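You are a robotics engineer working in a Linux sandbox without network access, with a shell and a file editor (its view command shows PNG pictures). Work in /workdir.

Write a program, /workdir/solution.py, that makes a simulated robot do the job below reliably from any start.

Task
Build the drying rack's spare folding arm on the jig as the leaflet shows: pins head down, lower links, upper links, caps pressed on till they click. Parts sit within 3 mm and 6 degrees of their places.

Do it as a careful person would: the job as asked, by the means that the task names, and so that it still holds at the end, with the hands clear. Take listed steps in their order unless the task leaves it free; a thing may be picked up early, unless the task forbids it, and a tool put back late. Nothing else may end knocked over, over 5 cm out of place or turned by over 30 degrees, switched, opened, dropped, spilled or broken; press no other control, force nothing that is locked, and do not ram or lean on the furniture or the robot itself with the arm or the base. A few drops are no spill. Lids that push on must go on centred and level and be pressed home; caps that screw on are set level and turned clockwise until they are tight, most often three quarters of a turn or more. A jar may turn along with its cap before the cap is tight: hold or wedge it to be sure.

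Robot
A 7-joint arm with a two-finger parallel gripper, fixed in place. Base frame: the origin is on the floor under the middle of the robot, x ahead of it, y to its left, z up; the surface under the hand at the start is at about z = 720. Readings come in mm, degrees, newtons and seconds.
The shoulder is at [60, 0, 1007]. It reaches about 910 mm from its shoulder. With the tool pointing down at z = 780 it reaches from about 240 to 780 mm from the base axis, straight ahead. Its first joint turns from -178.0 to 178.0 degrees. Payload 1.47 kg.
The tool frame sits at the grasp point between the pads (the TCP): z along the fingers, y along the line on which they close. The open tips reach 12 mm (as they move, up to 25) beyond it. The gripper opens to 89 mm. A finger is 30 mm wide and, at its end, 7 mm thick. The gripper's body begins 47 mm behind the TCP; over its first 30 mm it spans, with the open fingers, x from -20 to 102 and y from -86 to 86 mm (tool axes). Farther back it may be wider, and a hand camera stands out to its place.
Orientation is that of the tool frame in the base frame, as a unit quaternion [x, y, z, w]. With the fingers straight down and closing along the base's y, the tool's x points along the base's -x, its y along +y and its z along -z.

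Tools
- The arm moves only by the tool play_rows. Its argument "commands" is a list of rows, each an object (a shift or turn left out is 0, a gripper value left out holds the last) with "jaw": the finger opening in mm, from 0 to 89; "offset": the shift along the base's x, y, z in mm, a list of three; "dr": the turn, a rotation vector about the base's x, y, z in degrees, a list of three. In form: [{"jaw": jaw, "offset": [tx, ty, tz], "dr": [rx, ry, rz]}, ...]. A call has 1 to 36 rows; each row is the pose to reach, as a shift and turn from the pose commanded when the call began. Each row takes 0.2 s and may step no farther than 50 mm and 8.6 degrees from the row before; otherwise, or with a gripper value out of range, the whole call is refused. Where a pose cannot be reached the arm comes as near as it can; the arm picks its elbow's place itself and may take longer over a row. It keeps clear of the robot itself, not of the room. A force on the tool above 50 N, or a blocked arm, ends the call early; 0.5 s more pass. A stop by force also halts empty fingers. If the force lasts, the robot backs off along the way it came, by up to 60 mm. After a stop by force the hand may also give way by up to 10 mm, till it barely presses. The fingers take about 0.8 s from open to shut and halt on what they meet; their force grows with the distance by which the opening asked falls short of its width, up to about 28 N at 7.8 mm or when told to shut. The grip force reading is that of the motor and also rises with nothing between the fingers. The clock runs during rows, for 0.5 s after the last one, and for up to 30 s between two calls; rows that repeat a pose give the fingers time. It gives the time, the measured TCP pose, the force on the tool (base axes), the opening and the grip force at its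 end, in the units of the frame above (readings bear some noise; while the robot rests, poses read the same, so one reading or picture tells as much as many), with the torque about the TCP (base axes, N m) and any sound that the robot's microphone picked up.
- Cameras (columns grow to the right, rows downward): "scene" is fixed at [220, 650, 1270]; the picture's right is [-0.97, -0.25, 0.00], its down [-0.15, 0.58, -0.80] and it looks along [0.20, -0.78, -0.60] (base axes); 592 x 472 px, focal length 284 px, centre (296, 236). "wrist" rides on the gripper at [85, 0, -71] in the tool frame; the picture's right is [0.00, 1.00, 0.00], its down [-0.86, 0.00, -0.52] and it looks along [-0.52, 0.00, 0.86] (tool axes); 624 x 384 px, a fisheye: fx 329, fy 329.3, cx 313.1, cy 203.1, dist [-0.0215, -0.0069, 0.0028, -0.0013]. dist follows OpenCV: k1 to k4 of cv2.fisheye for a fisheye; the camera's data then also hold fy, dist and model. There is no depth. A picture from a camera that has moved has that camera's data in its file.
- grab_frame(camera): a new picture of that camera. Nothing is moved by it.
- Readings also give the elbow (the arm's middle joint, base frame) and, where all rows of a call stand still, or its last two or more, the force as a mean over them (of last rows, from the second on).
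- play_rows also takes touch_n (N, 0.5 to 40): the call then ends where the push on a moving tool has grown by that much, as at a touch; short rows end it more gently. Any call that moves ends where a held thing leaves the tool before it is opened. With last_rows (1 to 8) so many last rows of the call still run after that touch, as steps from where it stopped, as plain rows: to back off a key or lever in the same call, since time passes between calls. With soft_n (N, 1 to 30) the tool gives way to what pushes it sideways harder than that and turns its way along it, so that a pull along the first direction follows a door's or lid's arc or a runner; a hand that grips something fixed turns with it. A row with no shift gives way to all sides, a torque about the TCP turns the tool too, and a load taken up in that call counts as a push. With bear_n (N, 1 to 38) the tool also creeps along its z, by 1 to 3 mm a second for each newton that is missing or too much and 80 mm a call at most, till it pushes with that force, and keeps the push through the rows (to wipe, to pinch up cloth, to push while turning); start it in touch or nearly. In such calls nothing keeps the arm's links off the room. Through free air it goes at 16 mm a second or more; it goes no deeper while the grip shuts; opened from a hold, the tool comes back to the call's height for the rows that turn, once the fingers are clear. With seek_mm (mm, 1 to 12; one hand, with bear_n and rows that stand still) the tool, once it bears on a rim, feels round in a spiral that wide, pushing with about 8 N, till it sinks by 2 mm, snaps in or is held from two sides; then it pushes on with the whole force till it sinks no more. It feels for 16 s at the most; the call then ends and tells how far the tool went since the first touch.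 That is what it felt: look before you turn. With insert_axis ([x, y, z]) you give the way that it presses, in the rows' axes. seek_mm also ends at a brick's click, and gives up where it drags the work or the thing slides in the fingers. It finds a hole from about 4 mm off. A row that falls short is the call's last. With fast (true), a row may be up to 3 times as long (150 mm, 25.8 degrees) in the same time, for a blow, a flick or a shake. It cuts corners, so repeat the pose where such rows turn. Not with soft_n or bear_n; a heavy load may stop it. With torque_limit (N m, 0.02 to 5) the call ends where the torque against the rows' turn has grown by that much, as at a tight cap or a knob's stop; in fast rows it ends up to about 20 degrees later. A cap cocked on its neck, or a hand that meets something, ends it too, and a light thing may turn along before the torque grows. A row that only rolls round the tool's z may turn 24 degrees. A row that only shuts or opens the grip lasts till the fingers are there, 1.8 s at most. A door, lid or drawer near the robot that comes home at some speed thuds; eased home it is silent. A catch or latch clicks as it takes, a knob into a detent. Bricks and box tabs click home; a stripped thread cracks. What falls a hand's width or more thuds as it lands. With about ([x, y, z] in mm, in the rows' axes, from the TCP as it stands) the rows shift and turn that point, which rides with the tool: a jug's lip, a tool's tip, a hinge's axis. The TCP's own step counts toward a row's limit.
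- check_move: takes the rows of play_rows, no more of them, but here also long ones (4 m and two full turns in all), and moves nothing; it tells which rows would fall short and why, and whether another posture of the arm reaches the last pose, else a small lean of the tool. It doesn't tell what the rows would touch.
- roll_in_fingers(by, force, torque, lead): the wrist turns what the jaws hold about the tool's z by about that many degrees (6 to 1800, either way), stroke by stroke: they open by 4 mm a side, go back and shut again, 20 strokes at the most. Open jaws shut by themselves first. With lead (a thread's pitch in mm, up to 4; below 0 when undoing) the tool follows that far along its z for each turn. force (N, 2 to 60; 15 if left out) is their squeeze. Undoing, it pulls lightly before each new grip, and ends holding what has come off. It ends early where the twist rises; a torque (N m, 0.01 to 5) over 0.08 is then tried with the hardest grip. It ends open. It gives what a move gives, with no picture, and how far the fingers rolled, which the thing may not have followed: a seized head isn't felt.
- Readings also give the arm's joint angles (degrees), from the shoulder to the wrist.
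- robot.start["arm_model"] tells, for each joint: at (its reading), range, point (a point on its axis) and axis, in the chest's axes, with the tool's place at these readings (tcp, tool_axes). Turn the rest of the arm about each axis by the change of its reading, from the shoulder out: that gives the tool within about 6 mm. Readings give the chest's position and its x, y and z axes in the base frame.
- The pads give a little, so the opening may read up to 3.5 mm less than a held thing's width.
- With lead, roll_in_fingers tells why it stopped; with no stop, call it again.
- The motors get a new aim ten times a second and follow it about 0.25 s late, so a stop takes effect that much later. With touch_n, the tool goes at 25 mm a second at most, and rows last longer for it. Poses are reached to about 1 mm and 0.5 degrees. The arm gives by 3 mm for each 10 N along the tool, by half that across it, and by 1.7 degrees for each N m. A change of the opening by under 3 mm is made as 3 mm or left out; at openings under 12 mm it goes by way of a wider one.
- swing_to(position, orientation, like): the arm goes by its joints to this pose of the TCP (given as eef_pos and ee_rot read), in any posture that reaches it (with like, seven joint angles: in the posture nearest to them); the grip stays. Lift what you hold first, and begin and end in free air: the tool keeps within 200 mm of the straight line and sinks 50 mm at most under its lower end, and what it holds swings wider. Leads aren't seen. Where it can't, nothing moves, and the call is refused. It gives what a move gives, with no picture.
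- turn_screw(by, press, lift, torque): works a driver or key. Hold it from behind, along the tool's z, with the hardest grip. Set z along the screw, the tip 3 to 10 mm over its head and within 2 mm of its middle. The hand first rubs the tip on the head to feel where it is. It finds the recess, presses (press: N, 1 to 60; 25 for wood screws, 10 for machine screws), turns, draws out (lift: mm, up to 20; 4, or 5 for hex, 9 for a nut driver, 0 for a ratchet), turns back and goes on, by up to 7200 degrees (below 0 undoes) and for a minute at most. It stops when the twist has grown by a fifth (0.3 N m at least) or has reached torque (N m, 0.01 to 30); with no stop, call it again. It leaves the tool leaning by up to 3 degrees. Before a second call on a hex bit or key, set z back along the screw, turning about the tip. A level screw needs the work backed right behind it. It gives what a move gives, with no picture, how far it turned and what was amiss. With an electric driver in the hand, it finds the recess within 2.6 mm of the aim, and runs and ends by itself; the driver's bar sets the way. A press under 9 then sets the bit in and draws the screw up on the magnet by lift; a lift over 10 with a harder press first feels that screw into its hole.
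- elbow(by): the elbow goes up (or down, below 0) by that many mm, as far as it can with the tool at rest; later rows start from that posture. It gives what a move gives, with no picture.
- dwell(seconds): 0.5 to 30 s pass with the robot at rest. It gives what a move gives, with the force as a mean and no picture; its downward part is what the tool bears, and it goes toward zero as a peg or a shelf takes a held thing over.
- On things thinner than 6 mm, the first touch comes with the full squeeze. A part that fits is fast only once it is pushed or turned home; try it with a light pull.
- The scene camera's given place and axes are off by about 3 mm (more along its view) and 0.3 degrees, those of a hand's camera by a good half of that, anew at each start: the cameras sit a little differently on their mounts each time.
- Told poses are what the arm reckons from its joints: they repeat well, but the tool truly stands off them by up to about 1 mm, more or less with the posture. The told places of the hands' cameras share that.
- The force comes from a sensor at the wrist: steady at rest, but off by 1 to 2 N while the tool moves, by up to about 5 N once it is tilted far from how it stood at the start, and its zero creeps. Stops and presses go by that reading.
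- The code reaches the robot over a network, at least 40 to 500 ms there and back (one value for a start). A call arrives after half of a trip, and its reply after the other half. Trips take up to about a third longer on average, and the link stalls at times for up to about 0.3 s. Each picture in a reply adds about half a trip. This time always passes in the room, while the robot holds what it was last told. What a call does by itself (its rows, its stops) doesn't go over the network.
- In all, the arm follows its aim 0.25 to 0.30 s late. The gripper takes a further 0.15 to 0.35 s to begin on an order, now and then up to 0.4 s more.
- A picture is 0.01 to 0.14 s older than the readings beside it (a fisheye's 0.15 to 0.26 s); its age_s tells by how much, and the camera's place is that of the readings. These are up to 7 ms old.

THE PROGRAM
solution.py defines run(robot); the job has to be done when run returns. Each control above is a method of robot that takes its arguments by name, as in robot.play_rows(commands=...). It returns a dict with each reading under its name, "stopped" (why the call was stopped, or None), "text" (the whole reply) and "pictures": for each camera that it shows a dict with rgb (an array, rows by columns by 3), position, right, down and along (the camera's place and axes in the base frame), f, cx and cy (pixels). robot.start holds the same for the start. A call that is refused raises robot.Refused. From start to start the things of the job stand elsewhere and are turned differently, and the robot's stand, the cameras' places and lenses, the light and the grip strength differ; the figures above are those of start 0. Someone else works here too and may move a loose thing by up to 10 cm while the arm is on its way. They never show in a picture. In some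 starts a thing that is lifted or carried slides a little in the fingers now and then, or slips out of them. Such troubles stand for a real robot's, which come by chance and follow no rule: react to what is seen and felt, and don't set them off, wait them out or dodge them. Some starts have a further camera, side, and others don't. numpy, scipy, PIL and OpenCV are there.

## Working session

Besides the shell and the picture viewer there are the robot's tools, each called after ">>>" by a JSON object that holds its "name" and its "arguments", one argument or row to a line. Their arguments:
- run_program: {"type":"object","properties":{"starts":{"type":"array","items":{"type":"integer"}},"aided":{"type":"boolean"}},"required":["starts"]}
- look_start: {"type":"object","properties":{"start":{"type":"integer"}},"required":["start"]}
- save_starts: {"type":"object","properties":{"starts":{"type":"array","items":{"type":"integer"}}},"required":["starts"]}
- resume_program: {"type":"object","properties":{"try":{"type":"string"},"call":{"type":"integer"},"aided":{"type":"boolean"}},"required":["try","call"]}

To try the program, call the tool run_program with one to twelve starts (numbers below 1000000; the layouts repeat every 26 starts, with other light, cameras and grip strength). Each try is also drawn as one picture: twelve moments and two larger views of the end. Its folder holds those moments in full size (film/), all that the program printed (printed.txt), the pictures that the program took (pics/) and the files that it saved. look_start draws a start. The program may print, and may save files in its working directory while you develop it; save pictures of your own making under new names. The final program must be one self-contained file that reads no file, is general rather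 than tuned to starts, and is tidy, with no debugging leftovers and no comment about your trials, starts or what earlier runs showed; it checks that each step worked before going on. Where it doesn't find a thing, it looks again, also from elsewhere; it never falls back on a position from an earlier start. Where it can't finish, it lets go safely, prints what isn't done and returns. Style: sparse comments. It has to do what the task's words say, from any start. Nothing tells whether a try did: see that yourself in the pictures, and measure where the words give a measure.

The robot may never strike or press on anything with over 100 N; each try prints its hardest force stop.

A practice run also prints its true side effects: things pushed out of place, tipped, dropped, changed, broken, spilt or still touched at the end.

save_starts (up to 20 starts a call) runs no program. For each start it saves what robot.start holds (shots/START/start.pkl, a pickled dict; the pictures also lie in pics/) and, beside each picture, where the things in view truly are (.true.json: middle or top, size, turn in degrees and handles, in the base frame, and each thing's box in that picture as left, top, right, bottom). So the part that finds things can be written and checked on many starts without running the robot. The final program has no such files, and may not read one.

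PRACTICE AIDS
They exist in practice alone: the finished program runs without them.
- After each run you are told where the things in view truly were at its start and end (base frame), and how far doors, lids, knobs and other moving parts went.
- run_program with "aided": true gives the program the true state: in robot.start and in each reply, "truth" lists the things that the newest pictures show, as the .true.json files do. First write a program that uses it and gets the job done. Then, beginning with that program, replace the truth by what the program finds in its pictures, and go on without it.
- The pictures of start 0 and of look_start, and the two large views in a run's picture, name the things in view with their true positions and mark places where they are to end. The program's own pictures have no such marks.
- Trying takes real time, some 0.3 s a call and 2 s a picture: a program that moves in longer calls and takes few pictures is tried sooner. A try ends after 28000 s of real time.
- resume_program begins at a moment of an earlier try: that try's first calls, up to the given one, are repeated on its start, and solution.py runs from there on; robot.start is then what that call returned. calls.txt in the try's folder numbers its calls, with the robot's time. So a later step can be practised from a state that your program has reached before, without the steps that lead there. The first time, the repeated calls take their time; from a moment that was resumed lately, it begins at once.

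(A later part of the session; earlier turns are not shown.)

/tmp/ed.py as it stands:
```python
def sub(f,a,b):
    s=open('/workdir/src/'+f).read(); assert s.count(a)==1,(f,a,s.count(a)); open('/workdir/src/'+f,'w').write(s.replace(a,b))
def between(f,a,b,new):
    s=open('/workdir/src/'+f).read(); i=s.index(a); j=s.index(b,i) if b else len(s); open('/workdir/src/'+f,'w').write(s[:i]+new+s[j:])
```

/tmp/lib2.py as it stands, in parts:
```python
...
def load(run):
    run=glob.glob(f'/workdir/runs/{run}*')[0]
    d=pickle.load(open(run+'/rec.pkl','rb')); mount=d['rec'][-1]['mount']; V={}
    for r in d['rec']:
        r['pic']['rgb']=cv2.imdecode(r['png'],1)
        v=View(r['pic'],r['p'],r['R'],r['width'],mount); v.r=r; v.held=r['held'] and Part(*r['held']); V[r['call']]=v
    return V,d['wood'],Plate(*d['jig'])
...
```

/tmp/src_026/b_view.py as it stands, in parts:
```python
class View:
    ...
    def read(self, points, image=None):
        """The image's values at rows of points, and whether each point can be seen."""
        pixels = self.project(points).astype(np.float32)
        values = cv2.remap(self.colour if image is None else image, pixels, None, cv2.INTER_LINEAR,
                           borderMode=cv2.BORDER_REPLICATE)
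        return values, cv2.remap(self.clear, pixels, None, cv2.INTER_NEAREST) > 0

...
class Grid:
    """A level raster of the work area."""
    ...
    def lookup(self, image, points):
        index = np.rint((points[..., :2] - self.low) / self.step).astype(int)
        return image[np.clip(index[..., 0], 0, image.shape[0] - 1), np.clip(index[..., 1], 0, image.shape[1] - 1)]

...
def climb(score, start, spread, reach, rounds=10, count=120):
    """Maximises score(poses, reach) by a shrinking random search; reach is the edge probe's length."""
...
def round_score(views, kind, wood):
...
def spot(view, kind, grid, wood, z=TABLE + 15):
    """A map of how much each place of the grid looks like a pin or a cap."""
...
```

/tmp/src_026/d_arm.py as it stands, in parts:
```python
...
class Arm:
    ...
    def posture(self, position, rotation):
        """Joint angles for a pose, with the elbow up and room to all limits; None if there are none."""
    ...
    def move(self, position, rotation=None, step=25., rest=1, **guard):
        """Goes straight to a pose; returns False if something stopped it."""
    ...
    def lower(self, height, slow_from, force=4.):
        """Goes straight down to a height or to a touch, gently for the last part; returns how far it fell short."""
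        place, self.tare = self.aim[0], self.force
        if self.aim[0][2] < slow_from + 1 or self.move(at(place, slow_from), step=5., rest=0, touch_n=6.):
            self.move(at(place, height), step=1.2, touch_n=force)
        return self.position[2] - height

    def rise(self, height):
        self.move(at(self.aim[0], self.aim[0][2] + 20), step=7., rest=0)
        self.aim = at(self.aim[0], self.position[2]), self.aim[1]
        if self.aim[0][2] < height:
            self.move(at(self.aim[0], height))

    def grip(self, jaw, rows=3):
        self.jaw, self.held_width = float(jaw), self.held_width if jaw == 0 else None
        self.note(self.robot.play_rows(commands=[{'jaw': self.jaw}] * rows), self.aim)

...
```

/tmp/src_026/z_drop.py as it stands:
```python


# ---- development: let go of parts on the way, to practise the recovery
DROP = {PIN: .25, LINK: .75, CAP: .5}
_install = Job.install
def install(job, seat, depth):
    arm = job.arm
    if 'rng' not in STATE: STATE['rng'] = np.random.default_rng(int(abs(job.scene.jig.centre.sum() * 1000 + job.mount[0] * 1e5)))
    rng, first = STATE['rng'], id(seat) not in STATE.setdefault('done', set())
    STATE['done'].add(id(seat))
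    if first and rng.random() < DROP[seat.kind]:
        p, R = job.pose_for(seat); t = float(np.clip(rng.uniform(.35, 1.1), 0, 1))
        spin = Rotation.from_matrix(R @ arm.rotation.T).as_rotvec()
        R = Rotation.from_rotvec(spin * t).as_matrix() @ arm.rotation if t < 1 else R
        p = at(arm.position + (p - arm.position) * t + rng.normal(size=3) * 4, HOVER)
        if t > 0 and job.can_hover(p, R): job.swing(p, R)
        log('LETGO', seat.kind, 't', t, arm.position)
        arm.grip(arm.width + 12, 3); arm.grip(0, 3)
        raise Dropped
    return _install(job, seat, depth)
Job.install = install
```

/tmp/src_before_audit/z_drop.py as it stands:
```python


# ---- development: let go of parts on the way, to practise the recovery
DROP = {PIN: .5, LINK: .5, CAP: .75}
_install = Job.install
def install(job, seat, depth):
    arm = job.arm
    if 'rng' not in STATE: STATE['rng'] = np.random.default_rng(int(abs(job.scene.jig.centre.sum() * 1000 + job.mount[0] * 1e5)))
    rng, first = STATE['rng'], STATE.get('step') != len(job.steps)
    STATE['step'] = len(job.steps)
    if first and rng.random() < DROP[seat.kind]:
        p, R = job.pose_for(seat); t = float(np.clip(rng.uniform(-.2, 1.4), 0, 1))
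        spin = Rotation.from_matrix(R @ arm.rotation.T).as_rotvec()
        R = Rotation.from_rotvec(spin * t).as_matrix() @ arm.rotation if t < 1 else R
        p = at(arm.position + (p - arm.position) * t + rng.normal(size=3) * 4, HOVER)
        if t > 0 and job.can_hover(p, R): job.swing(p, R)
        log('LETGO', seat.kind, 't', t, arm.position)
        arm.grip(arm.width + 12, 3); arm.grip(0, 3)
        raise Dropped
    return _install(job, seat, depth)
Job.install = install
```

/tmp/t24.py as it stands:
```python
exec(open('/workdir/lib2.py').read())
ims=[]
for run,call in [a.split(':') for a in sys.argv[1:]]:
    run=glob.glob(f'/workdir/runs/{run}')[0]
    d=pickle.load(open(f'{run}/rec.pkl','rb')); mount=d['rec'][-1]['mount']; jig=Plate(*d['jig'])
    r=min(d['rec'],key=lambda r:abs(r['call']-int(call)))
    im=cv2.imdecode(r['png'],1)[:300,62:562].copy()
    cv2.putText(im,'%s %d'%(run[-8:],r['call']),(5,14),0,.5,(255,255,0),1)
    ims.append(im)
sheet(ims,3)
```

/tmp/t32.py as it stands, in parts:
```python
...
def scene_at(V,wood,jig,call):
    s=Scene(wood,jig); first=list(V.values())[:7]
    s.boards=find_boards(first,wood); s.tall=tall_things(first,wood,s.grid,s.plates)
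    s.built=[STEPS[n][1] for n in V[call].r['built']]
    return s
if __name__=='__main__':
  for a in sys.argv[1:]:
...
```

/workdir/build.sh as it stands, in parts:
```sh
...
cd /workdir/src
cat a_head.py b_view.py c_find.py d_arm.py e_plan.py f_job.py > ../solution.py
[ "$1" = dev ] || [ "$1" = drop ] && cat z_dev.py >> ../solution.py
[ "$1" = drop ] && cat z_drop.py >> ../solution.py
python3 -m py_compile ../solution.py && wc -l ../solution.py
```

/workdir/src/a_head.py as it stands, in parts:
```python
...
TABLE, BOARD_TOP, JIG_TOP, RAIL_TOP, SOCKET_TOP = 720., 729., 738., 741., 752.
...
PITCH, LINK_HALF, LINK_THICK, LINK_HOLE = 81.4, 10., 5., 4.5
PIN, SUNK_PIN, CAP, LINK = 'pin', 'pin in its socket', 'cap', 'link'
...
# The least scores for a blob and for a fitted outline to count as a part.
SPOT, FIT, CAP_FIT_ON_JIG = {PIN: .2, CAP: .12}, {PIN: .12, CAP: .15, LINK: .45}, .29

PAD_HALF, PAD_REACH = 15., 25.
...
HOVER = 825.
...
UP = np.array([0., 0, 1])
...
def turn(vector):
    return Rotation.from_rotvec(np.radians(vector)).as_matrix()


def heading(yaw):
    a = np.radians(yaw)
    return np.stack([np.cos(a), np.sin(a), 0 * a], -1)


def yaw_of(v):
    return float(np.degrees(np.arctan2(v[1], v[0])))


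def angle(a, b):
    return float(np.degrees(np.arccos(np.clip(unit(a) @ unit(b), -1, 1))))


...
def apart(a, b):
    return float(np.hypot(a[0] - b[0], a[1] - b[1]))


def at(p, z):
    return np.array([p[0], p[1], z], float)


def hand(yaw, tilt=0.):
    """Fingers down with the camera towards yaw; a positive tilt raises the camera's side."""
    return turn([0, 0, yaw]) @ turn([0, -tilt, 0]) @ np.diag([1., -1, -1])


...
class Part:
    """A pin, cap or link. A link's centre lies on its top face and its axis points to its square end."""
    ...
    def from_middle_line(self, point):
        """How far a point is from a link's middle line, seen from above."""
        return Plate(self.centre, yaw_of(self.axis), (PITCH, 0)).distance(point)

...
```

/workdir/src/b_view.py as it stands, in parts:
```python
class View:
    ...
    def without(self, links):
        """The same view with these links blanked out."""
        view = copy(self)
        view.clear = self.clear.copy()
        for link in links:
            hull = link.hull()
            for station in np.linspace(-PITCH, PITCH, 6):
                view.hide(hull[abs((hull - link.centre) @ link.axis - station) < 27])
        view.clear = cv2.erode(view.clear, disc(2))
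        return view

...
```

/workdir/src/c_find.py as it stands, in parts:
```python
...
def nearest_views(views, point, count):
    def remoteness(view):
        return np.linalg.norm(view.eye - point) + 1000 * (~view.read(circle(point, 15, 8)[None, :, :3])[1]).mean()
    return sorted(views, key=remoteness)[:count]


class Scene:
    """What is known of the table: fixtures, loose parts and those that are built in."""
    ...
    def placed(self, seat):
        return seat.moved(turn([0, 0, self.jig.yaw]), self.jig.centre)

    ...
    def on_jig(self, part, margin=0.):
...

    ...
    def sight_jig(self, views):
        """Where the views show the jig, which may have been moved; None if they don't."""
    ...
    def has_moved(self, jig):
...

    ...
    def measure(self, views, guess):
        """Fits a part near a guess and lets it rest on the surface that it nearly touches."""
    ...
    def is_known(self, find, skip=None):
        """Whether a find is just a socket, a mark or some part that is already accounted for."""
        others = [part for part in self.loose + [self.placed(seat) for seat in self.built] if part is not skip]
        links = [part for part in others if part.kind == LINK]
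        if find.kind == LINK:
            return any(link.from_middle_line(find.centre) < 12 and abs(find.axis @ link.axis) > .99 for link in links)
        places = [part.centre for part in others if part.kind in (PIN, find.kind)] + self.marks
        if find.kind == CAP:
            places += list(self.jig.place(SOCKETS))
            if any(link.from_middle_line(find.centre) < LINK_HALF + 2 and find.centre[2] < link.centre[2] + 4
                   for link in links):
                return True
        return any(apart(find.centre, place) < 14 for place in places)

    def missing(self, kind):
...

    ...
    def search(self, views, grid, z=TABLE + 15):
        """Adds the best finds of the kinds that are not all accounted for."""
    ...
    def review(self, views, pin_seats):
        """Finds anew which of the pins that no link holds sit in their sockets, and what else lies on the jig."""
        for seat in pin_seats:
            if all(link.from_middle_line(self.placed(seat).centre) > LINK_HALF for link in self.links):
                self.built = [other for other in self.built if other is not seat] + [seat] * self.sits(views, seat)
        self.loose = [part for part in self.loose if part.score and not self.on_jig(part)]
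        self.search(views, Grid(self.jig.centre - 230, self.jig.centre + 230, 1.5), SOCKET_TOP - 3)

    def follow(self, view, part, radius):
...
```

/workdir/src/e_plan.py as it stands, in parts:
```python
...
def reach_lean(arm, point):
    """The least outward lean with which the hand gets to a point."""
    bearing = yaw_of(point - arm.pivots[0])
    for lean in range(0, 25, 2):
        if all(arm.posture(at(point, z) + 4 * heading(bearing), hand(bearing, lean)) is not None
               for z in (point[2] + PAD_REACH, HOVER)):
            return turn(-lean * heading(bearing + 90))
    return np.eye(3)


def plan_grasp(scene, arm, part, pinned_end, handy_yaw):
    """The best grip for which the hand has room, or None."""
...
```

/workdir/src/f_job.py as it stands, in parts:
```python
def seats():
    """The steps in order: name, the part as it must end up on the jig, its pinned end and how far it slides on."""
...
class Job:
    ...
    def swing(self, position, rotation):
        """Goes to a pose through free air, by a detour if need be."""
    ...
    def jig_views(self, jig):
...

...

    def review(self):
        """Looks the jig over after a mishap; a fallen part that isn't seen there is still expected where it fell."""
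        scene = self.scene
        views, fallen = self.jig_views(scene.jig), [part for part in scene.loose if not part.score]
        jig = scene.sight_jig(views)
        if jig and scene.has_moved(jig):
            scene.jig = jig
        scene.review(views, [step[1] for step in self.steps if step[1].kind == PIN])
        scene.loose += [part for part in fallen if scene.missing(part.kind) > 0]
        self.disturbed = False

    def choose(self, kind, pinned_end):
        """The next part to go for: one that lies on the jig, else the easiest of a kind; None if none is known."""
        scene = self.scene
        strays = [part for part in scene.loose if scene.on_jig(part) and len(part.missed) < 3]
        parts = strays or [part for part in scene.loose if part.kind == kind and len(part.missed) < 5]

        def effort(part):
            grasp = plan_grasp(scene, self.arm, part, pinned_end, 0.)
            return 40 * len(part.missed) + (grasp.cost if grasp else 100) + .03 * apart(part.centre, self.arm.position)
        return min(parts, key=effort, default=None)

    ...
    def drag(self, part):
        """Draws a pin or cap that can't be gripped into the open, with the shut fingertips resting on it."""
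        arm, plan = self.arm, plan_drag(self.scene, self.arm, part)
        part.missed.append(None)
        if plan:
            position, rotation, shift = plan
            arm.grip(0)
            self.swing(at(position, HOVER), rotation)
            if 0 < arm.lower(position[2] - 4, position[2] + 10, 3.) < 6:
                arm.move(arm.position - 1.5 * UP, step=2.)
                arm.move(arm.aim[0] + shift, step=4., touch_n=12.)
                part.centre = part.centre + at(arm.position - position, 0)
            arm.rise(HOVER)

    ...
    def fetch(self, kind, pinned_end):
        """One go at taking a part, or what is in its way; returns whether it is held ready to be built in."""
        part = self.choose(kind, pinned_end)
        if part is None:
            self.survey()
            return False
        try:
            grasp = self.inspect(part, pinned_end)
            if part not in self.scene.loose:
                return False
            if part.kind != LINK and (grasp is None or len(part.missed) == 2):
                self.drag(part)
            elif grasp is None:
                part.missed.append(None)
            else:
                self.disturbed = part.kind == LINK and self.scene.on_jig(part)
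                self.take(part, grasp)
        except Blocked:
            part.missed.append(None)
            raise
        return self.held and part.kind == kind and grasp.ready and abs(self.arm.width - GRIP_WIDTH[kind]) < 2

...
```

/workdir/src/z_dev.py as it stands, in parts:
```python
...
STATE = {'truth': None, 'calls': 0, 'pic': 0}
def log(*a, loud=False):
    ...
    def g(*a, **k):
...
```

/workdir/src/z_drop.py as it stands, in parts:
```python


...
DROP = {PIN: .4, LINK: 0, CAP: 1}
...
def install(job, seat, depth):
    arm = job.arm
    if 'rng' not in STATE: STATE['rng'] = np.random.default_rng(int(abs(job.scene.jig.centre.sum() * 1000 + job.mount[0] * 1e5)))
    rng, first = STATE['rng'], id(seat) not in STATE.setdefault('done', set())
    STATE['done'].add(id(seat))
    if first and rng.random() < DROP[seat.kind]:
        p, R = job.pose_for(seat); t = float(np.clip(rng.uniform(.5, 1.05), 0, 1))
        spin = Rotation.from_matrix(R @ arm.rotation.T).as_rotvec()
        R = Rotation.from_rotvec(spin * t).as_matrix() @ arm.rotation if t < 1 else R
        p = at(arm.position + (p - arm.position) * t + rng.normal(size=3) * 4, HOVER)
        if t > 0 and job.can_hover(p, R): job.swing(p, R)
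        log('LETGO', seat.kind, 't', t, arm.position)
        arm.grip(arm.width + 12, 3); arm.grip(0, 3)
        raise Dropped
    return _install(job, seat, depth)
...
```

```bash
cd /workdir && export OMP_NUM_THREADS=1 && python3 /tmp/t24.py 028_start98:576 028_start98:579 028_start98:582 028_start98:585 028_start92:730 028_start88:683; cat > /tmp/t33.py <<'E'
exec(open('/tmp/t32.py').read().split("if __name__")[0])
for run,call,p in (('028_start98',585,[574,127,747.]),('028_start92',774,[570,-3,769.])):
    V,wood,jig=load(run); keys=list(V); i=keys.index(call); views=[V[k] for k in keys[i-3:i+1]]
    s=scene_at(V,wood,jig,call); p=np.array(p); grid=Grid(jig.centre-230,jig.centre+230,1.5)
    for v in views:
        sp=spot(v,CAP,grid,wood,749); near=np.linalg.norm(grid.xy-p[:2],axis=2)<22
        xy=grid.xy[near][sp[near].argmax()]; g=Part(CAP,at(xy,749),UP)
        f=s.measure(nearest_views(views,g.centre,3),g)
        print(run,'%.2f'%sp[near].max(),xy,s.is_known(g),'fit',f.centre,'%.0f %.2f'%(f.tilt,f.score),s.is_known(f))
V,wood,jig=load('028_start88'); s=scene_at(V,wood,jig,683)
arm=Arm(types.SimpleNamespace(start=pickle.load(open('/workdir/shots/0/start.pkl','rb'))))
p=Part(CAP,np.array([273,-69,729.4]),heading(0)); print('tall',[float(s.grid.lookup(s.tall,np.array([x,-69.]))) for x in range(160,320,12)])
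print(plan_grasp(s,arm,p,1,0)); 
for x in (220,240,260,280,300): print(x,[arm.posture(np.array([x,-69,z]),hand(y)) is not None for z in (747,HOVER) for y in (0,90,180,-90)], angle(reach_lean(arm,np.array([x,-69,729.]))[:,2],UP))
E
python3 /tmp/t33.py
```

```text
028_start98 0.07 [565.3 107.8] True fit [566.7 103.2 755.1] 71 0.18 True
028_start98 0.78 [572.8 131.8] False fit [573.3 127.4 747.4] 90 0.27 False
028_start98 0.42 [578.8 134.8] False fit [573.2 127.4 747.4] 90 0.27 False
028_start98 0.58 [580.3 133.3] False fit [573.3 127.3 747.4] 90 0.27 False
028_start92 0.52 [571.8 -17.8] True fit [568.8  -3.1 769. ] 0 0.38 False
028_start92 0.47 [561.3 -11.8] True fit [568.9  -2.9 769. ] 0 0.37 False
028_start92 0.43 [579.3   9.2] True fit [570.8  -3.1 771.1] 14 0.28 False
028_start92 0.51 [583.8  -1.3] True fit [569.   -2.6 769. ] 0 0.39 False
tall [1000.0, 980.0, 944.0, 908.0, 872.0, 836.0, 800.0, 764.0, 720.0, 720.0, 720.0, 720.0, 720.0, 720.0]
None
220 [False, False, False, False, False, False, False, False] 0.0
240 [False, False, False, False, False, False, False, False] 0.0
260 [False, False, False, False, False, False, False, False] 0.0
280 [False, False, False, False, False, False, False, False] 0.0
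300 [False, False, False, False, True, True, True, True] 0.0
```

View /workdir/v/m.png

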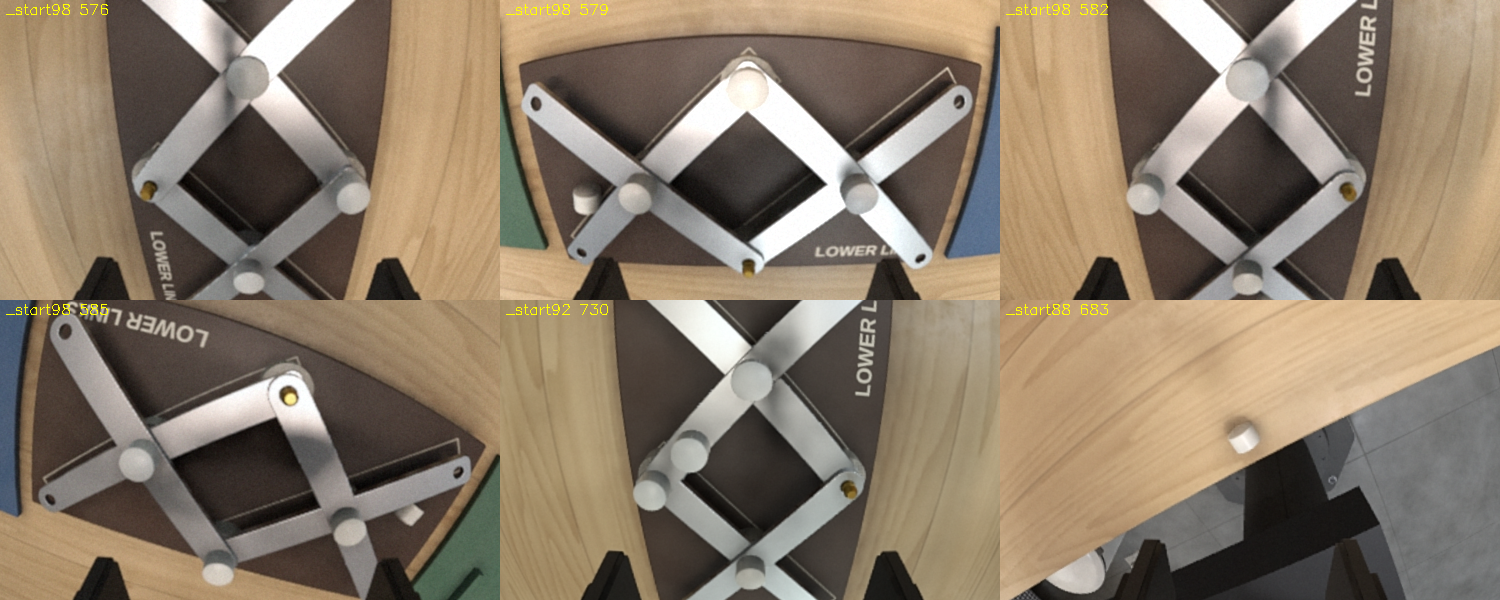

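```bash
cd /workdir && export OMP_NUM_THREADS=1 && python3 - <<'E'
exec(open('/workdir/ed.py').read())
sub('a_head.py',"LINK: .45}, .29","LINK: .45}, .24")
sub('c_find.py',"""            if any(link.from_middle_line(find.centre) < LINK_HALF + 2 and find.centre[2] < link.centre[2] + 4
                   for link in links):
                return True""","""            for link in links:
                stands_on_it = find.centre[2] > link.centre[2] + 4 and abs(find.axis[2]) > .9
                if link.from_middle_line(find.centre) < LINK_HALF + 2 and not stands_on_it:
                    return True""")
sub('c_find.py',"""        self.loose = [part for part in self.loose if part.score and not self.on_jig(part)]
        self.search(views, Grid(self.jig.centre - 230, self.jig.centre + 230, 1.5), SOCKET_TOP - 3)
""","""        doubtful = [part for part in self.loose if not part.score or self.on_jig(part)]
        self.loose = [part for part in self.loose if part not in doubtful]
        self.search(views, Grid(self.jig.centre - 230, self.jig.centre + 230, 1.5), SOCKET_TOP - 3)
        for old in doubtful:
            same = [part for part in self.loose if part.kind == old.kind and apart(part.centre, old.centre) < 15]
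            if same:
                same[0].missed = old.missed
            elif self.missing(old.kind) > 0:
                self.loose.append(old)
""")
between('f_job.py',"    def review(self):","    def choose(",'''    def review(self):
        """Looks the jig over after a mishap."""
        scene, views = self.scene, self.jig_views(self.scene.jig)
        jig = scene.sight_jig(views)
        if jig and scene.has_moved(jig):
            scene.jig = jig
        scene.review(views, [step[1] for step in self.steps if step[1].kind == PIN])
        self.disturbed = False

''')
sub('f_job.py',"(grasp is None or len(part.missed) == 2)","(grasp is None or sum(map(bool, part.missed[-2:])) == 2)")
sub('f_job.py',"arm.move(arm.position - 1.5 * UP, step=2.)","arm.move(arm.position - 3 * UP, step=2.)")
sub('e_plan.py','"""The least outward lean with which the hand gets to a point."""','"""The least lean, outwards or inwards, with which the hand gets to a point."""')
sub('e_plan.py',"""    for lean in range(0, 25, 2):
        if all(arm.posture(at(point, z) + 4 * heading(bearing), hand(bearing, lean)) is not None
               for z in (point[2] + PAD_REACH, HOVER)):""","""    sign = 1 if apart(point, arm.pivots[0]) > 400 else -1
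    for lean in sign * np.arange(0, 25, 2):
        if all(arm.posture(at(point, z) + (4 if sign > 0 else -15) * heading(bearing), hand(bearing, lean)) is not None
               for z in (point[2] + PAD_REACH, HOVER)):""")
E
cat > /tmp/t34.py <<'E'
exec(open('/tmp/t32.py').read().split("if __name__")[0])
V,wood,jig=load('028_start88'); s=scene_at(V,wood,jig,683)
arm=Arm(types.SimpleNamespace(start=pickle.load(open('/workdir/shots/0/start.pkl','rb'))))
print(arm.limits)
for x,y in ((273,-69),(273,0),(290,0),(310,0),(330,0),(350,0),(270,200),(290,200)):
  out=[]
  for p in [Part(CAP,np.array([x,y,729.4]),heading(a)) for a in (0,45,90)]+[Part(CAP,np.array([x,y,727.]),UP)]:
    g=plan_grasp(s,arm,p,1,0); out.append(g and '%.0f/%.0f y%.0f %s'%(g.cost,g.pinch.cost,g.yaw,'R'*bool(g.ready)))
  print(x,y,'lean %.0f'%angle(reach_lean(arm,p.centre)[:,2],UP),out)
E
python3 /tmp/t34.py
```

```text
[[-175. -116. -175.   -3. -175.  -95. -175.]
 [ 175.  118.  175.  181.  175.  178.  175.]]
273 -69 lean 10 ['0/0 y0 ', '51/32 y35 ', '28/28 y360 ', '0/0 y0 ']
273 0 lean 14 ['0/0 y0 ', '4/0 y39 ', '28/28 y360 ', '0/0 y0 ']
290 0 lean 10 ['0/0 y0 ', '1/0 y45 ', '28/28 y360 ', '0/0 y0 ']
310 0 lean 4 ['0/0 y0 ', '1/0 y45 ', '28/28 y360 ', '0/0 y0 ']
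330 0 lean 0 ['0/0 y0 ', '1/0 y45 ', '2/0 y90 ', '0/0 y0 R']
350 0 lean 0 ['0/0 y0 ', '1/0 y45 ', '2/0 y90 ', '0/0 y0 R']
270 200 lean 0 ['0/0 y0 ', None, '44/36 y350 ', '15/8 y0 R']
290 200 lean 0 ['0/0 y0 ', '46/38 y145 ', '28/28 y360 ', '0/0 y0 R']
```

```bash
cd /workdir && export OMP_NUM_THREADS=1 && python3 - <<'E'
exec(open('/workdir/ed.py').read())
between('e_plan.py',"    sign = 1 if apart(point","            return turn(-lean","""    for lean in sorted(range(-24, 25, 2), key=abs):
        if all(arm.posture(at(point, z) + out * heading(bearing), hand(bearing, lean)) is not None
               for z, out in product((point[2] + PAD_REACH, HOVER), (-15, 4))):
""")
sub('z_drop.py',"    if first and rng.random() < DROP[seat.kind]:","""    if first and seat.kind == CAP and not STATE.get('edge'):
        STATE['edge'] = True
        spot = np.array([rng.uniform(272, 295), rng.uniform(-90, 90), 727.])
        R = reach_lean(arm, spot) @ hand(yaw_of(spot)); p = spot + 4 * UP - R @ job.held.centre
        job.swing(at(p, HOVER), R); arm.lower(p[2], p[2] + 10); log('LETGO edge', spot, arm.position)
        arm.grip(arm.width + 14, 4); arm.rise(HOVER); arm.grip(0, 3)
        raise Dropped
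    if first and rng.random() < DROP[seat.kind]:""")
E
python3 /tmp/t34.py; sed -i 's/^DROP = .*/DROP = {PIN: .15, LINK: .25, CAP: 1}/' src/z_drop.py; ./build.sh drop
```

```text
[[-175. -116. -175.   -3. -175.  -95. -175.]
 [ 175.  118.  175.  181.  175.  178.  175.]]
273 -69 lean 10 ['0/0 y0 ', '51/32 y35 ', '28/28 y360 ', '0/0 y0 ']
273 0 lean 14 ['0/0 y0 ', '4/0 y39 ', '28/28 y360 ', '0/0 y0 ']
290 0 lean 10 ['0/0 y0 ', '1/0 y45 ', '28/28 y360 ', '0/0 y0 ']
310 0 lean 4 ['0/0 y0 ', '1/0 y45 ', '28/28 y360 ', '0/0 y0 ']
330 0 lean 0 ['0/0 y0 ', '1/0 y45 ', '2/0 y90 ', '0/0 y0 R']
350 0 lean 0 ['0/0 y0 ', '1/0 y45 ', '2/0 y90 ', '0/0 y0 R']
270 200 lean 0 ['0/0 y0 ', None, '44/36 y350 ', '15/8 y0 R']
290 200 lean 0 ['0/0 y0 ', '46/38 y145 ', '28/28 y360 ', '0/0 y0 R']
1611 ../solution.py
```

>>> {"name": "run_program", "arguments": {
  "starts": [92,98,80,85,90,94],
  "aided": true
}}

```text
start 92: the program ran to its end; ended at 1513 s after 759 calls; force stops 0; side effects: none; picture: runs/029_start92/film.png
truly, at the start (base frame, mm): pivot pin middle [505.0, 212.0, 742.0], turned -150.0 degrees; pivot pin middle [482.0, 413.0, 742.0], turned -96.0 degrees; pivot pin middle [365.0, -267.0, 733.0], turned 132.0 degrees; pivot pin middle [671.0, -275.0, 733.0], turned 123.0 degrees; flat link middle [583.0, 305.0, 743.0], turned -89.0 degrees; flat link middle [578.0, -275.0, 743.0], turned -90.0 degrees; flat link middle [638.0, 305.0, 743.0], turned -89.0 degrees; flat link middle [633.0, -275.0, 743.0], turned -90.0 degrees; pin cap middle [621.0, 444.0, 727.0], turned -174.0 degrees; pin cap middle [523.0, 449.0, 727.0], turned -114.0 degrees; pin cap middle [408.0, -238.0, 727.0], turned 98.0 degrees; pin cap middle [365.0, -317.0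, 727.0], turned -10.0 degrees; link jig middle [538.0, 20.0, 736.0], turned -90.0 degrees; green parts board middle [563.0, 305.0, 730.0], turned -89.0 degrees; blue parts board middle [558.0, -275.0, 730.0], turned -90.0 degrees
truly, at the end (base frame, mm): flat link middle [538.0, -40.0, 754.0], turned -48.0 degrees; flat link middle [539.0, 80.0, 754.0], turned -47.0 degrees; flat link middle [539.0, -40.0, 759.0], turned -133.0 degrees; flat link middle [539.0, 80.0, 759.0], turned -132.0 degrees; pin cap middle [484.0, 20.0, 770.0], turned -112.0 degrees; pin cap middle [539.0, -40.0, 770.0], turned -112.0 degrees; pin cap middle [594.0, 20.0, 770.0], turned 114.0 degrees; pin cap middle [539.0, 80.0, 770.0], turned 36.0 degrees; link jig middle [538.0, 20.0, 736.0], turned -90.0 degrees; green parts board middle [563.0, 305.0, 730.0], turned -89.0 degrees; blue parts board middle [558.0, -275.0, 730.0], turned -90.0 degrees
calls 759 robot s 1513.2 real s 1681 {'aside': 8, 'survey': 1, 'review': 6, 'GONE': 0, 'NOGRASP': 0, 'DRAG': 0, 'LETGO': 5, 'DROPPED': 3, 'install link False': 0}

start 98: the program ran to its end; ended at 1368 s after 618 calls; force stops 0; side effects: none; picture: runs/029_start98/film.png
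truly, at the start (base frame, mm): pivot pin middle [493.0, 344.0, 733.0], turned -114.0 degrees; pivot pin middle [585.0, 255.0, 742.0], turned -15.0 degrees; pivot pin middle [528.0, -396.0, 733.0], turned 117.0 degrees; pivot pin middle [570.0, -170.0, 742.0], turned -165.0 degrees; flat link middle [628.0, 315.0, 743.0], turned -90.0 degrees; flat link middle [621.0, -268.0, 743.0], turned -89.0 degrees; flat link middle [683.0, 315.0, 743.0], turned -90.0 degrees; flat link middle [676.0, -268.0, 743.0], turned -89.0 degrees; pin cap middle [581.0, 444.0, 727.0], turned -57.0 degrees; pin cap middle [510.0, 282.0, 736.0], turned 173.0 degrees; pin cap middle [487.0, -350.0, 729.0], turned -78.0 degrees; pin cap middle [413.0, -300.0, 727.0], turned 29.0 degrees; green parts board middle [608.0, 315.0, 730.0], turned -90.0 degrees; link jig middle [588.0, 20.0, 736.0], turned -90.0 degrees
truly, at the end (base frame, mm): flat link middle [589.0, 80.0, 754.0], turned -48.0 degrees; flat link middle [588.0, -40.0, 759.0], turned -132.0 degrees; flat link middle [588.0, -40.0, 754.0], turned -48.0 degrees; flat link middle [588.0, 80.0, 759.0], turned -132.0 degrees; pin cap middle [533.0, 20.0, 770.0], turned -77.0 degrees; pin cap middle [644.0, 20.0, 770.0], turned -122.0 degrees; pin cap middle [588.0, -40.0, 770.0], turned 21.0 degrees; pin cap middle [589.0, 80.0, 770.0], turned -156.0 degrees; link jig middle [588.0, 20.0, 736.0], turned -90.0 degrees; blue parts board middle [601.0, -269.0, 730.0], turned -89.0 degrees; green parts board middle [608.0, 315.0, 730.0], turned -90.0 degrees
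246   held link true-prior [ 0.5 -0.2  0.5] after [ 0.5 -0.2  0.5] tilt 180
calls 618 robot s 1368.2 real s 1321 {'aside': 7, 'survey': 1, 'review': 4, 'GONE': 0, 'NOGRASP': 0, 'DRAG': 0, 'LETGO': 5, 'DROPPED': 0, 'install link False': 0}

start 80: the program ran to its end; ended at 1626 s after 831 calls; force stops 0; side effects: none; picture: runs/029_start80/film.png
truly, at the start (base frame, mm): pivot pin middle [542.0, 219.0, 742.0], turned -82.0 degrees; pivot pin middle [537.0, 128.0, 742.0], turned -108.0 degrees; pivot pin middle [465.0, -389.0, 742.0], turned 99.0 degrees; pivot pin middle [684.0, -381.0, 726.0], turned -90.0 degrees; flat link middle [581.0, 222.0, 743.0], turned -89.0 degrees; flat link middle [572.0, -382.0, 743.0], turned -91.0 degrees; flat link middle [636.0, 222.0, 743.0], turned -89.0 degrees; flat link middle [627.0, -383.0, 743.0], turned -91.0 degrees; pin cap middle [658.0, 86.0, 727.0], turned -73.0 degrees; pin cap middle [437.0, 151.0, 727.0], turned 8.0 degrees; pin cap middle [412.0, -367.0, 727.0], turned 6.0 degrees; pin cap middle [489.0, -424.0, 736.0], turned -176.0 degrees; link jig middle [538.0, -80.0, 736.0], turned -90.0 degrees; green parts board middle [561.0, 221.0, 730.0], turned -89.0 degrees
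truly, at the end (base frame, mm): pivot pin middle [484.0, -80.0, 759.0], turned 148.0 degrees; flat link middle [538.0, -140.0, 754.0], turned -47.0 degrees; flat link middle [538.0, -20.0, 754.0], turned -47.0 degrees; flat link middle [539.0, -140.0, 759.0], turned -133.0 degrees; flat link middle [538.0, -20.0, 759.0], turned -132.0 degrees; pin cap middle [548.0, -108.0, 745.0], turned 53.0 degrees; pin cap middle [538.0, -140.0, 770.0], turned 46.0 degrees; pin cap middle [593.0, -80.0, 770.0], turned 154.0 degrees; pin cap middle [538.0, -20.0, 770.0], turned -103.0 degrees; link jig middle [538.0, -80.0, 736.0], turned -90.0 degrees; blue parts board middle [552.0, -382.0, 730.0], turned -91.0 degrees; green parts board middle [561.0, 221.0, 730.0], turned -89.0 degrees
828   press_home False
Pressed on, but no click was heard: cap 4.
calls 830 robot s 1626.4 real s 1712 {'aside': 10, 'survey': 1, 'review': 8, 'GONE': 0, 'NOGRASP': 1, 'DRAG': 1, 'LETGO': 8, 'DROPPED': 2, 'install link False': 0}

start 85: the program ran to its end; ended at 2244 s after 1205 calls; force stops 1, the hardest at 50 N; side effects: none; picture: runs/029_start85/film.png
truly, at the start (base frame, mm): pivot pin middle [513.0, 401.0, 726.0], turned 3.0 degrees; pivot pin middle [445.0, 366.0, 733.0], turned -82.0 degrees; pivot pin middle [447.0, -239.0, 733.0], turned -15.0 degrees; flat link middle [593.0, 257.0, 743.0], turned -88.0 degrees; flat link middle [578.0, -325.0, 743.0], turned -90.0 degrees; flat link middle [648.0, 259.0, 743.0], turned -88.0 degrees; flat link middle [633.0, -325.0, 743.0], turned -90.0 degrees; pin cap middle [536.0, 165.0, 736.0], turned -119.0 degrees; pin cap middle [475.0, 248.0, 736.0], turned 164.0 degrees; pin cap middle [519.0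, -297.0, 736.0], turned -35.0 degrees; pin cap middle [445.0, -347.0, 727.0], turned -134.0 degrees; green parts board middle [573.0, 256.0, 730.0], turned -88.0 degrees; link jig middle [538.0, -30.0, 736.0], turned -90.0 degrees; blue t-shirt middle [589.0, 563.0, 752.0], its own corners (two of the hem, then the upper outer ends) [[593.0, 484.0, 721.0], [585.0, 556.0, 721.0], [687.0, 612.0, 721.0], [512.0, 508.0, 721.0]], the middle of its top edge [611.0, 647.0, 725.0], 20% lying open; folding arm leaflet middle [825.0, 380.0, 853.0], turned -82.0 degrees
truly, at the end (base frame, mm): pivot pin middle [497.0, -34.0, 759.0], turned -108.0 degrees; pivot pin middle [333.0, 126.0, 733.0], turned -99.0 degrees; pivot pin middle [371.0, -72.0, 730.0], turned -53.0 degrees; flat link middle [374.0, -69.0, 730.0], turned 128.0 degrees; flat link middle [410.0, 152.0, 730.0], turned -161.0 degrees; flat link middle [370.0, -73.0, 730.0], turned 128.0 degrees; flat link middle [410.0, 152.0, 735.0], turned 124.0 degrees; pin cap middle [530.0, 38.0, 745.0], turned 158.0 degrees; pin cap middle [410.0, 152.0, 745.0], turned 25.0 degrees; pin cap middle [383.0, -48.0, 727.0], turned 151.0 degrees; pin cap middle [362.0, -79.0, 730.0], turned -52.0 degrees; link jig middle [552.0, -36.0, 736.0], turned -91.0 degrees; blue parts board middle [558.0, -325.0, 730.0], turned -90.0 degrees; green parts board middle [573.0, 256.0, 730.0], turned -88.0 degrees
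285   held link true-prior [ 0.6  0.2 -0.6] after [ 0.6  0.2 -0.6] tilt 180
900 HEARD pop, thud, thud
938   jig None 3
950   jig None 4
962   jig None 4
1018   jig None 4
1055 STOP stopped in row 4: the force on the tool passed its limit at 50 N (the readings are from after the st [374.1 -75.3 764.5]
1118   jig None 3
Not done: cap 4 (a part or the jig is nowhere to be seen).
calls 1203 robot s 2243.5 real s 2171 {'aside': 8, 'survey': 9, 'review': 14, 'GONE': 5, 'NOGRASP': 2, 'DRAG': 4, 'LETGO': 7, 'DROPPED': 1, 'install link False': 0}

start 90: the program ran to its end; ended at 1249 s after 686 calls; force stops 0; side effects: none; picture: runs/029_start90/film.png
truly, at the start (base frame, mm): pivot pin middle [476.0, 239.0, 742.0], turned 94.0 degrees; pivot pin middle [534.0, 328.0, 742.0], turned 137.0 degrees; pivot pin middle [416.0, -234.0, 733.0], turned 8.0 degrees; pivot pin middle [638.0, -150.0, 726.0], turned 126.0 degrees; flat link middle [603.0, 322.0, 743.0], turned -97.0 degrees; flat link middle [579.0, -289.0, 743.0], turned -96.0 degrees; flat link middle [658.0, 316.0, 743.0], turned -97.0 degrees; flat link middle [633.0, -294.0, 743.0], turned -96.0 degrees; pin cap middle [481.0, 302.0, 736.0], turned -84.0 degrees; pin cap middle [445.0, 357.0, 727.0], turned 26.0 degrees; pin cap middle [478.0, -381.0, 736.0], turned -45.0 degrees; pin cap middle [384.0, -297.0, 727.0], turned 166.0 degrees; green parts board middle [583.0, 325.0, 730.0], turned -97.0 degrees
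truly, at the end (base frame, mm): flat link middle [538.0, -40.0, 754.0], turned -47.0 degrees; flat link middle [539.0, 80.0, 754.0], turned -48.0 degrees; flat link middle [539.0, -40.0, 759.0], turned -132.0 degrees; flat link middle [538.0, 80.0, 759.0], turned -132.0 degrees; pin cap middle [538.0, 80.0, 770.0], turned -149.0 degrees; pin cap middle [538.0, -40.0, 770.0], turned -113.0 degrees; pin cap middle [483.0, 20.0, 770.0], turned 55.0 degrees; pin cap middle [593.0, 20.0, 770.0], turned 107.0 degrees; link jig middle [538.0, 20.0, 736.0], turned -90.0 degrees; blue parts board middle [559.0, -287.0, 730.0], turned -96.0 degrees; green parts board middle [583.0, 325.0, 730.0], turned -97.0 degrees
368   held link true-prior [-0.1  0.2 -0.1] after [-0.1  0.2 -0.1] tilt 180
calls 685 robot s 1249.1 real s 1302 {'aside': 8, 'survey': 1, 'review': 6, 'GONE': 0, 'NOGRASP': 0, 'DRAG': 0, 'LETGO': 6, 'DROPPED': 1, 'install link False': 0}

start 94: the program ran to its end; ended at 949 s after 610 calls; force stops 0; side effects: none; picture: runs/029_start94/film.png
truly, at the start (base frame, mm): pivot pin middle [521.0, 249.0, 742.0], turned -135.0 degrees; pivot pin middle [585.0, 394.0, 742.0], turned -6.0 degrees; pivot pin middle [503.0, -429.0, 742.0], turned 124.0 degrees; pivot pin middle [569.0, -230.0, 742.0], turned 88.0 degrees; flat link middle [627.0, 294.0, 743.0], turned -85.0 degrees; flat link middle [610.0, -337.0, 743.0], turned -88.0 degrees; flat link middle [682.0, 300.0, 743.0], turned -85.0 degrees; flat link middle [665.0, -335.0, 743.0], turned -88.0 degrees; pin cap middle [517.0, 393.0, 736.0], turned 21.0 degrees; pin cap middle [589.0, 168.0, 729.0], turned 0.0 degrees; pin cap middle [571.0, -307.0, 736.0], turned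 118.0 degrees; pin cap middle [541.0, -367.0, 736.0], turned 30.0 degrees; green parts board middle [607.0, 293.0, 730.0], turned -85.0 degrees
truly, at the end (base frame, mm): pivot pin middle [589.0, 31.0, 760.0], turned -167.0 degrees; pivot pin middle [588.0, -90.0, 759.0], turned -7.0 degrees; pivot pin middle [643.0, -30.0, 759.0], turned 105.0 degrees; flat link middle [588.0, -90.0, 754.0], turned -47.0 degrees; flat link middle [588.0, 31.0, 755.0], turned -48.0 degrees; flat link middle [629.0, 98.0, 756.0], turned -107.0 degrees; flat link middle [589.0, 31.0, 763.0], turned -133.0 degrees; pin cap middle [517.0, 393.0, 736.0], turned 21.0 degrees; pin cap middle [588.0, 168.0, 729.0], turned 0.0 degrees; pin cap middle [571.0, -307.0, 736.0], turned 118.0 degrees; pin cap middle [541.0, -367.0, 736.0], turned 30.0 degrees; link jig middle [588.0, -30.0, 736.0], turned -90.0 degrees; blue parts board middle [590.0, -338.0, 730.0], turned -88.0 degrees; green parts board middle [607.0, 293.0, 730.0], turned -85.0 degrees
Not done: upper link 2, cap 1, cap 2, cap 3, cap 4 (a part or the jig is nowhere to be seen).
calls 610 robot s 949.4 real s 909 {'aside': 1, 'survey': 9, 'review': 11, 'GONE': 1, 'NOGRASP': 0, 'DRAG': 0, 'LETGO': 2, 'DROPPED': 0, 'install link False': 0}
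```

```bash
cd /workdir; echo == 80; tail -22 runs/029_start80/log.txt | cut -c1-150; echo == 85; awk '$1>=790 && $1<=945' runs/029_start85/log.txt | cut -c1-150; echo == 94; awk '$1>=225 && $1<=400' runs/029_start94/log.txt | grep -v "^[0-9]*     \(cap\|pin\)" | cut -c1-150
```

```text
== 80
747   take cap 18.80 [-0.   0.  21.4]
748 LETGO cap t 0.55 [ 460.3 -120.7  825.1]
763   jig [-0.1  0.2] -0.0 4
763 review pins [1, 1, 1, 1] missing [0, 0, 0]
763     cap [658.5  85.6 729.4] t90 y135 s0.35 (err [ 0.5 -0.4  2.4] T0)
763     cap [ 461.  -120.7  745. ] t0 y0 s0.45 (err [1.  0.3 0. ] T0)
769 inspect cap [ 460.4 -121.2  745. ] t0 y0 s0.57 (err [ 0.4 -0.2  0. ] T0) cost 0/0 yaw 30 z 766.0 open 34 ready
772   lower 766.00 short 0.00 F [-1.  -1.   0.1]
775   take cap 18.80 [-0.2  0.  21.1]
778   held cap true-prior [ 0.1 -0.5  0.1] after [ 0.1 -0.5  0.1] tilt 0
778   jig [ 0.8 -0.1] -0.1 1
781   lower 788.10 short 3.50 F [-1.1 -0.8  0.6]
787   push [ 538.6 -140.3  790.3] clicks 3 peak 21.10
787   install cap True
798 inspect cap [658.3  85.9 727. ] t0 y0 s0.53 (err [ 0.3 -0.1  0. ] T0) cost 6/0 yaw 140 z 748.0 open 34 ready
801   lower 748.00 short 0.00 F [-1.  -1.   0.2]
804   take cap 18.80 [ 8.7  0.  21.2]
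805 LETGO cap t 0.96 [484.3 -80.2 825.3]
813   verify cap True
817   lower 798.00 short 0.00 F [-0.8 -1.1  0.2]
826   push [483.7 -80.2 796.2] clicks 3 peak 42.10
828   press_home False
== 85
794   jig [0.4 0.1] 0.1 3
794 survey 5 jig [538.3 -29.6 752. ] 0.02 mount [-0.9 -0.3 -1.8  0.1  0.2  0.1] [array([ 558.3, -326.1]), array([573.1, 256.3])]
806   jig [ 0.1 -0.1] 0.1 4
806 review pins [1, 1, 1, 1] missing [0, 0, 1]
832   jig [ 0.3 -0.1] 0.0 3
832 survey 6 jig [538.3 -29.6 752. ] 0.02 mount [-0.9 -0.3 -1.8  0.1  0.2  0.1] [array([573.1, 255.8]), array([ 558.7, -325.6])]
844   jig [0.3 0.4] 0.0 4
844 review pins [1, 1, 1, 1] missing [0, 0, 1]
867   jig [0.1 0.1] -0.0 3
867 survey 7 jig [538.3 -29.6 752. ] 0.02 mount [-0.9 -0.3 -1.8  0.1  0.2  0.1] [array([ 558.6, -325.2]), array([573.1, 256.4])]
867     cap [ 478.6 -134.9  747.4] t90 y-91 s0.29 (err [-60.4 -44.9 -22.6] T0)
879   jig [0.2 0.1] 0.0 4
879 review pins [1, 1, 1, 1] missing [0, 0, 0]
879     cap [ 478.6 -134.9  747.4] t90 y-91 s0.29 (err [-60.4 -44.9 -22.6] T0)
891 inspect cap [ 486.6 -147.3  758.1] t130 y32 s0.29 (err [-52.4 -57.3 -11.9] T0) cost 36/0 yaw 38 z 775.6 open 34 
895   lower 775.56 short 0.14 F [0.5 0.  1.4]
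898   take cap 20.40 [-11.4   0.   17.6]
898   aside cap tilt 40.00 [356.  -32.6 750.2]
900 HEARD pop, thud, thud
900 DROPPED at [356.2 -32.9 771.6]
902 REFUSED swing_to it found no way there; nothing moved [ -64.9   -2.6   35.9  149.2   40.9   62.6 -148.3] [ -5.8 -18.6   0.  162.2  -0.   36.4  54.
909 inspect cap [356.2 -30.4 736. ] t90 y90 s0.00 (err [-10.8  45.6   6. ] T90) GONE
938   jig None 3
== 94
230 inspect link [407.8 -30.  725. ] t90 y90 s0.71 (err [-0.2  0.   0.5] T0) cost 0/0 yaw 90 z 745.8 open 36 ready
233   lower 745.80 short 0.10 F [ 0.2 -0.3  0. ]
236   take link 20.00 [-30.3   0.   20.9]
239   held link true-prior [-0.5 -0.1 -0.2] after [-0.5 -0.1 -0.2] tilt 0
239   jig [-0.7  0.1] 0.1 1
242   lower 774.90 short 3.10 F [ 0.3 -0.5  0.3]
242   install link True
247   verify link True
253 inspect link [ 664.6 -335.2  746. ] t90 y92 s0.79 (err [-0.4 -0.2  0.5] T0) cost 3/3 yaw -88 z 765.0 open 36 ready
256   lower 765.00 short -0.60 F [-0.1  0.2  0.1]
259   take link 20.00 [-27.    0.   18.6]
262   held link true-prior [ 0.6  0.2 -0.1] after [ 0.6  0.2 -0.1] tilt 0
262   jig [-0.6  0.2] 0.2 1
265   lower 777.50 short 3.00 F [-0.1 -0.1 -0.2]
265   install link True
270   verify link True
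276 inspect link [681.2 300.1 746. ] t90 y95 s0.79 (err [-0.8  0.1  0.5] T0) cost 3/3 yaw 95 z 765.0 open 36 ready
279   lower 765.00 short 0.40 F [-0.3 -0.3 -0.3]
282   take link 20.00 [-27.3   0.   19.4]
283 LETGO link t 0.55 [628.5 117.7 824.4]
298   jig [0.2 0.3] -0.1 4
298 review pins [1, 1, 1, 1] missing [0, 0, 0]
298     link [618.8  92.5 736. ] t90 y69 s0.00 (err [-10.2  -5.5 -22.5] T93)
301 inspect link [618.8  92.5 736. ] t90 y69 s0.00 (err [-10.2  -5.5 -22.5] T93) GONE
330   jig [-0.1  0.3] -0.2 3
330 survey 2 jig [587.7 -29.8 752. ] -0.04 mount [-0.7 -0.9  1.3 -0.1 -0.2 -0. ] [array([607. , 293.4]), array([ 589.2, -338.2])]
342   jig [0.  0.4] -0.1 4
342 review pins [1, 1, 1, 1] missing [0, 1, 0]
368   jig [ 0.  -0.1] -0.0 3
368 survey 3 jig [587.7 -29.8 752. ] -0.04 mount [-0.7 -0.9  1.3 -0.1 -0.2 -0. ] [array([606.6, 293.1]), array([ 589.3, -338.4])]
380   jig [0.1 0.4] -0.1 4
380 review pins [1, 1, 1, 1] missing [0, 1, 0]
```

```bash
cd /workdir && export OMP_NUM_THREADS=1 && python3 /tmp/t24.py 029_start80:810 029_start80:813 029_start85:879 029_start94:289 029_start94:292 029_start94:301; python3 - <<'E'
exec(open('/workdir/lib2.py').read())
V,wood,jig=load('029_start80')
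for c in (810,813): print(c,[(t['centre'],t.get('tilt')) for t in V[c].r['truth'] if t['name']=='pin cap'])
s=Scene(wood,jig); seat=list(seats())[11][1]; target=s.placed(seat)
score=round_score([V[810],V[813]],CAP,wood); print(climb(score,[*target.centre,*UP],[2,2,3,.1,.1,0],(2.,.7)),target.centre)
V,wood,jig=load('029_start85')
for c in (873,876,879): print(c,[(t['centre'],t.get('tilt')) for t in V[c].r['truth'] if t['name']=='pin cap'])
E
grep -E "inspect cap|LETGO cap|DROPPED|DRAG|aside cap|review|^[0-9]+     cap|BLOCK|verify cap" runs/029_start85/log.txt | cut -c1-135 | awk '$1>430 && $1<800'
```

```text
810 [([548.0, -108.0, 745.0], 180), ([538.0, -140.0, 770.0], 0), ([593.0, -80.0, 770.0], 0), ([538.0, -20.0, 770.0], 0)]
813 [([548.0, -108.0, 745.0], 180), ([538.0, -140.0, 770.0], 0), ([538.0, -20.0, 770.0], 0)]
(array([481.1, -80.3, 770.7,  -0.1,   0.2,   1. ]), 0.19689859355919084) [482.9 -80.3 770. ]
873 [([542.0, 56.0, 745.0], 180), ([539.0, 30.0, 770.0], 0), ([593.0, -30.0, 770.0], 0), ([539.0, -90.0, 770.0], 0)]
876 [([542.0, 56.0, 745.0], 180), ([539.0, 30.0, 770.0], 0), ([593.0, -30.0, 770.0], 0), ([539.0, -90.0, 770.0], 0)]
879 [([542.0, 56.0, 745.0], 180), ([539.0, 30.0, 770.0], 0), ([593.0, -30.0, 770.0], 0), ([539.0, -90.0, 770.0], 0)]
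446 inspect cap [288.4 -66.8 727. ] t0 y0 s0.49 (err [0.4 0.2 0. ] T0) cost 0/0 yaw 350 z 750.2 open 34 
452   aside cap tilt -8.00 [356.  -32.9 749.7]
464 inspect cap [356.5 -29.4 727. ] t0 y0 s0.47 (err [0.5 0.6 0. ] T0) cost 0/0 yaw 0 z 748.0 open 34 ready
490 inspect cap [535.9 165.6 736. ] t0 y0 s0.66 (err [-0.1  0.6  0. ] T0) cost 0/0 yaw 20 z 757.0 open 34 ready
497 LETGO cap t 0.99 [539.1  37.4 825.2]
505   verify cap False
517 review pins [1, 1, 1, 1] missing [0, 0, 0]
517     cap [538.5  36.5 736. ] t0 y-100 s0.00 (err [ -3.5 -19.5  -9. ] T180)
520 inspect cap [538.5  36.5 736. ] t0 y-100 s0.00 (err [ -3.5 -19.5  -9. ] T180) GONE
526 inspect cap [475.3 248.  736. ] t0 y0 s0.65 (err [ 0.3 -0.   0. ] T0) cost 0/0 yaw 30 z 757.0 open 34 ready
552 inspect cap [ 445.5 -346.5  727. ] t0 y0 s0.54 (err [0.5 0.5 0. ] T0) cost 4/0 yaw 0 z 748.0 open 34 ready
559 LETGO cap t 0.78 [ 509.6 -139.9  825. ]
574 review pins [1, 1, 1, 1] missing [0, 0, 0]
574     cap [ 535.2 -159.4  747.4] t90 y130 s0.53 (err [ 1.2 -0.4  0.4] T90)
574     cap [ 518.  -140.7  736. ] t0 y90 s0.00 (err [-16.   18.3 -11. ] T90)
580 inspect cap [ 535.2 -159.   747.4] t90 y131 s0.55 (err [ 1.2 -0.   0.4] T90) cost 5/0 yaw 131 z 764.9 open 34 
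586   aside cap tilt 70.00 [356.  -42.6 745.8]
599 inspect cap [ 518.  -140.7  736. ] t0 y90 s0.00 (err [ -75.  -110.7  -34. ] T0) GONE
605 inspect cap [356.3 -35.4 727. ] t0 y0 s0.48 (err [0.3 0.6 0. ] T0) cost 0/0 yaw 0 z 748.0 open 34 ready
631   verify cap True
674     cap [471.8 -97.7 747.4] t90 y-89 s0.24 (err [-67.2  -7.7 -22.6] T0)
686 review pins [1, 1, 1, 1] missing [0, 0, 0]
686     cap [471.8 -97.7 747.4] t90 y-89 s0.24 (err [-67.2  -7.7 -22.6] T0)
701 inspect cap [ 475.4 -115.4  747.4] t90 y173 s0.31 (err [-63.6 -25.4 -22.6] T0) GONE
739 review pins [1, 1, 1, 1] missing [0, 0, 1]
762     cap [816.3 176.8 724. ] t90 y-178 s0.22 (err [274.3 120.8 -21. ] T180)
765 inspect cap [816.3 176.8 724. ] t90 y-178 s0.22 (err [274.3 120.8 -21. ] T180) GONE
```

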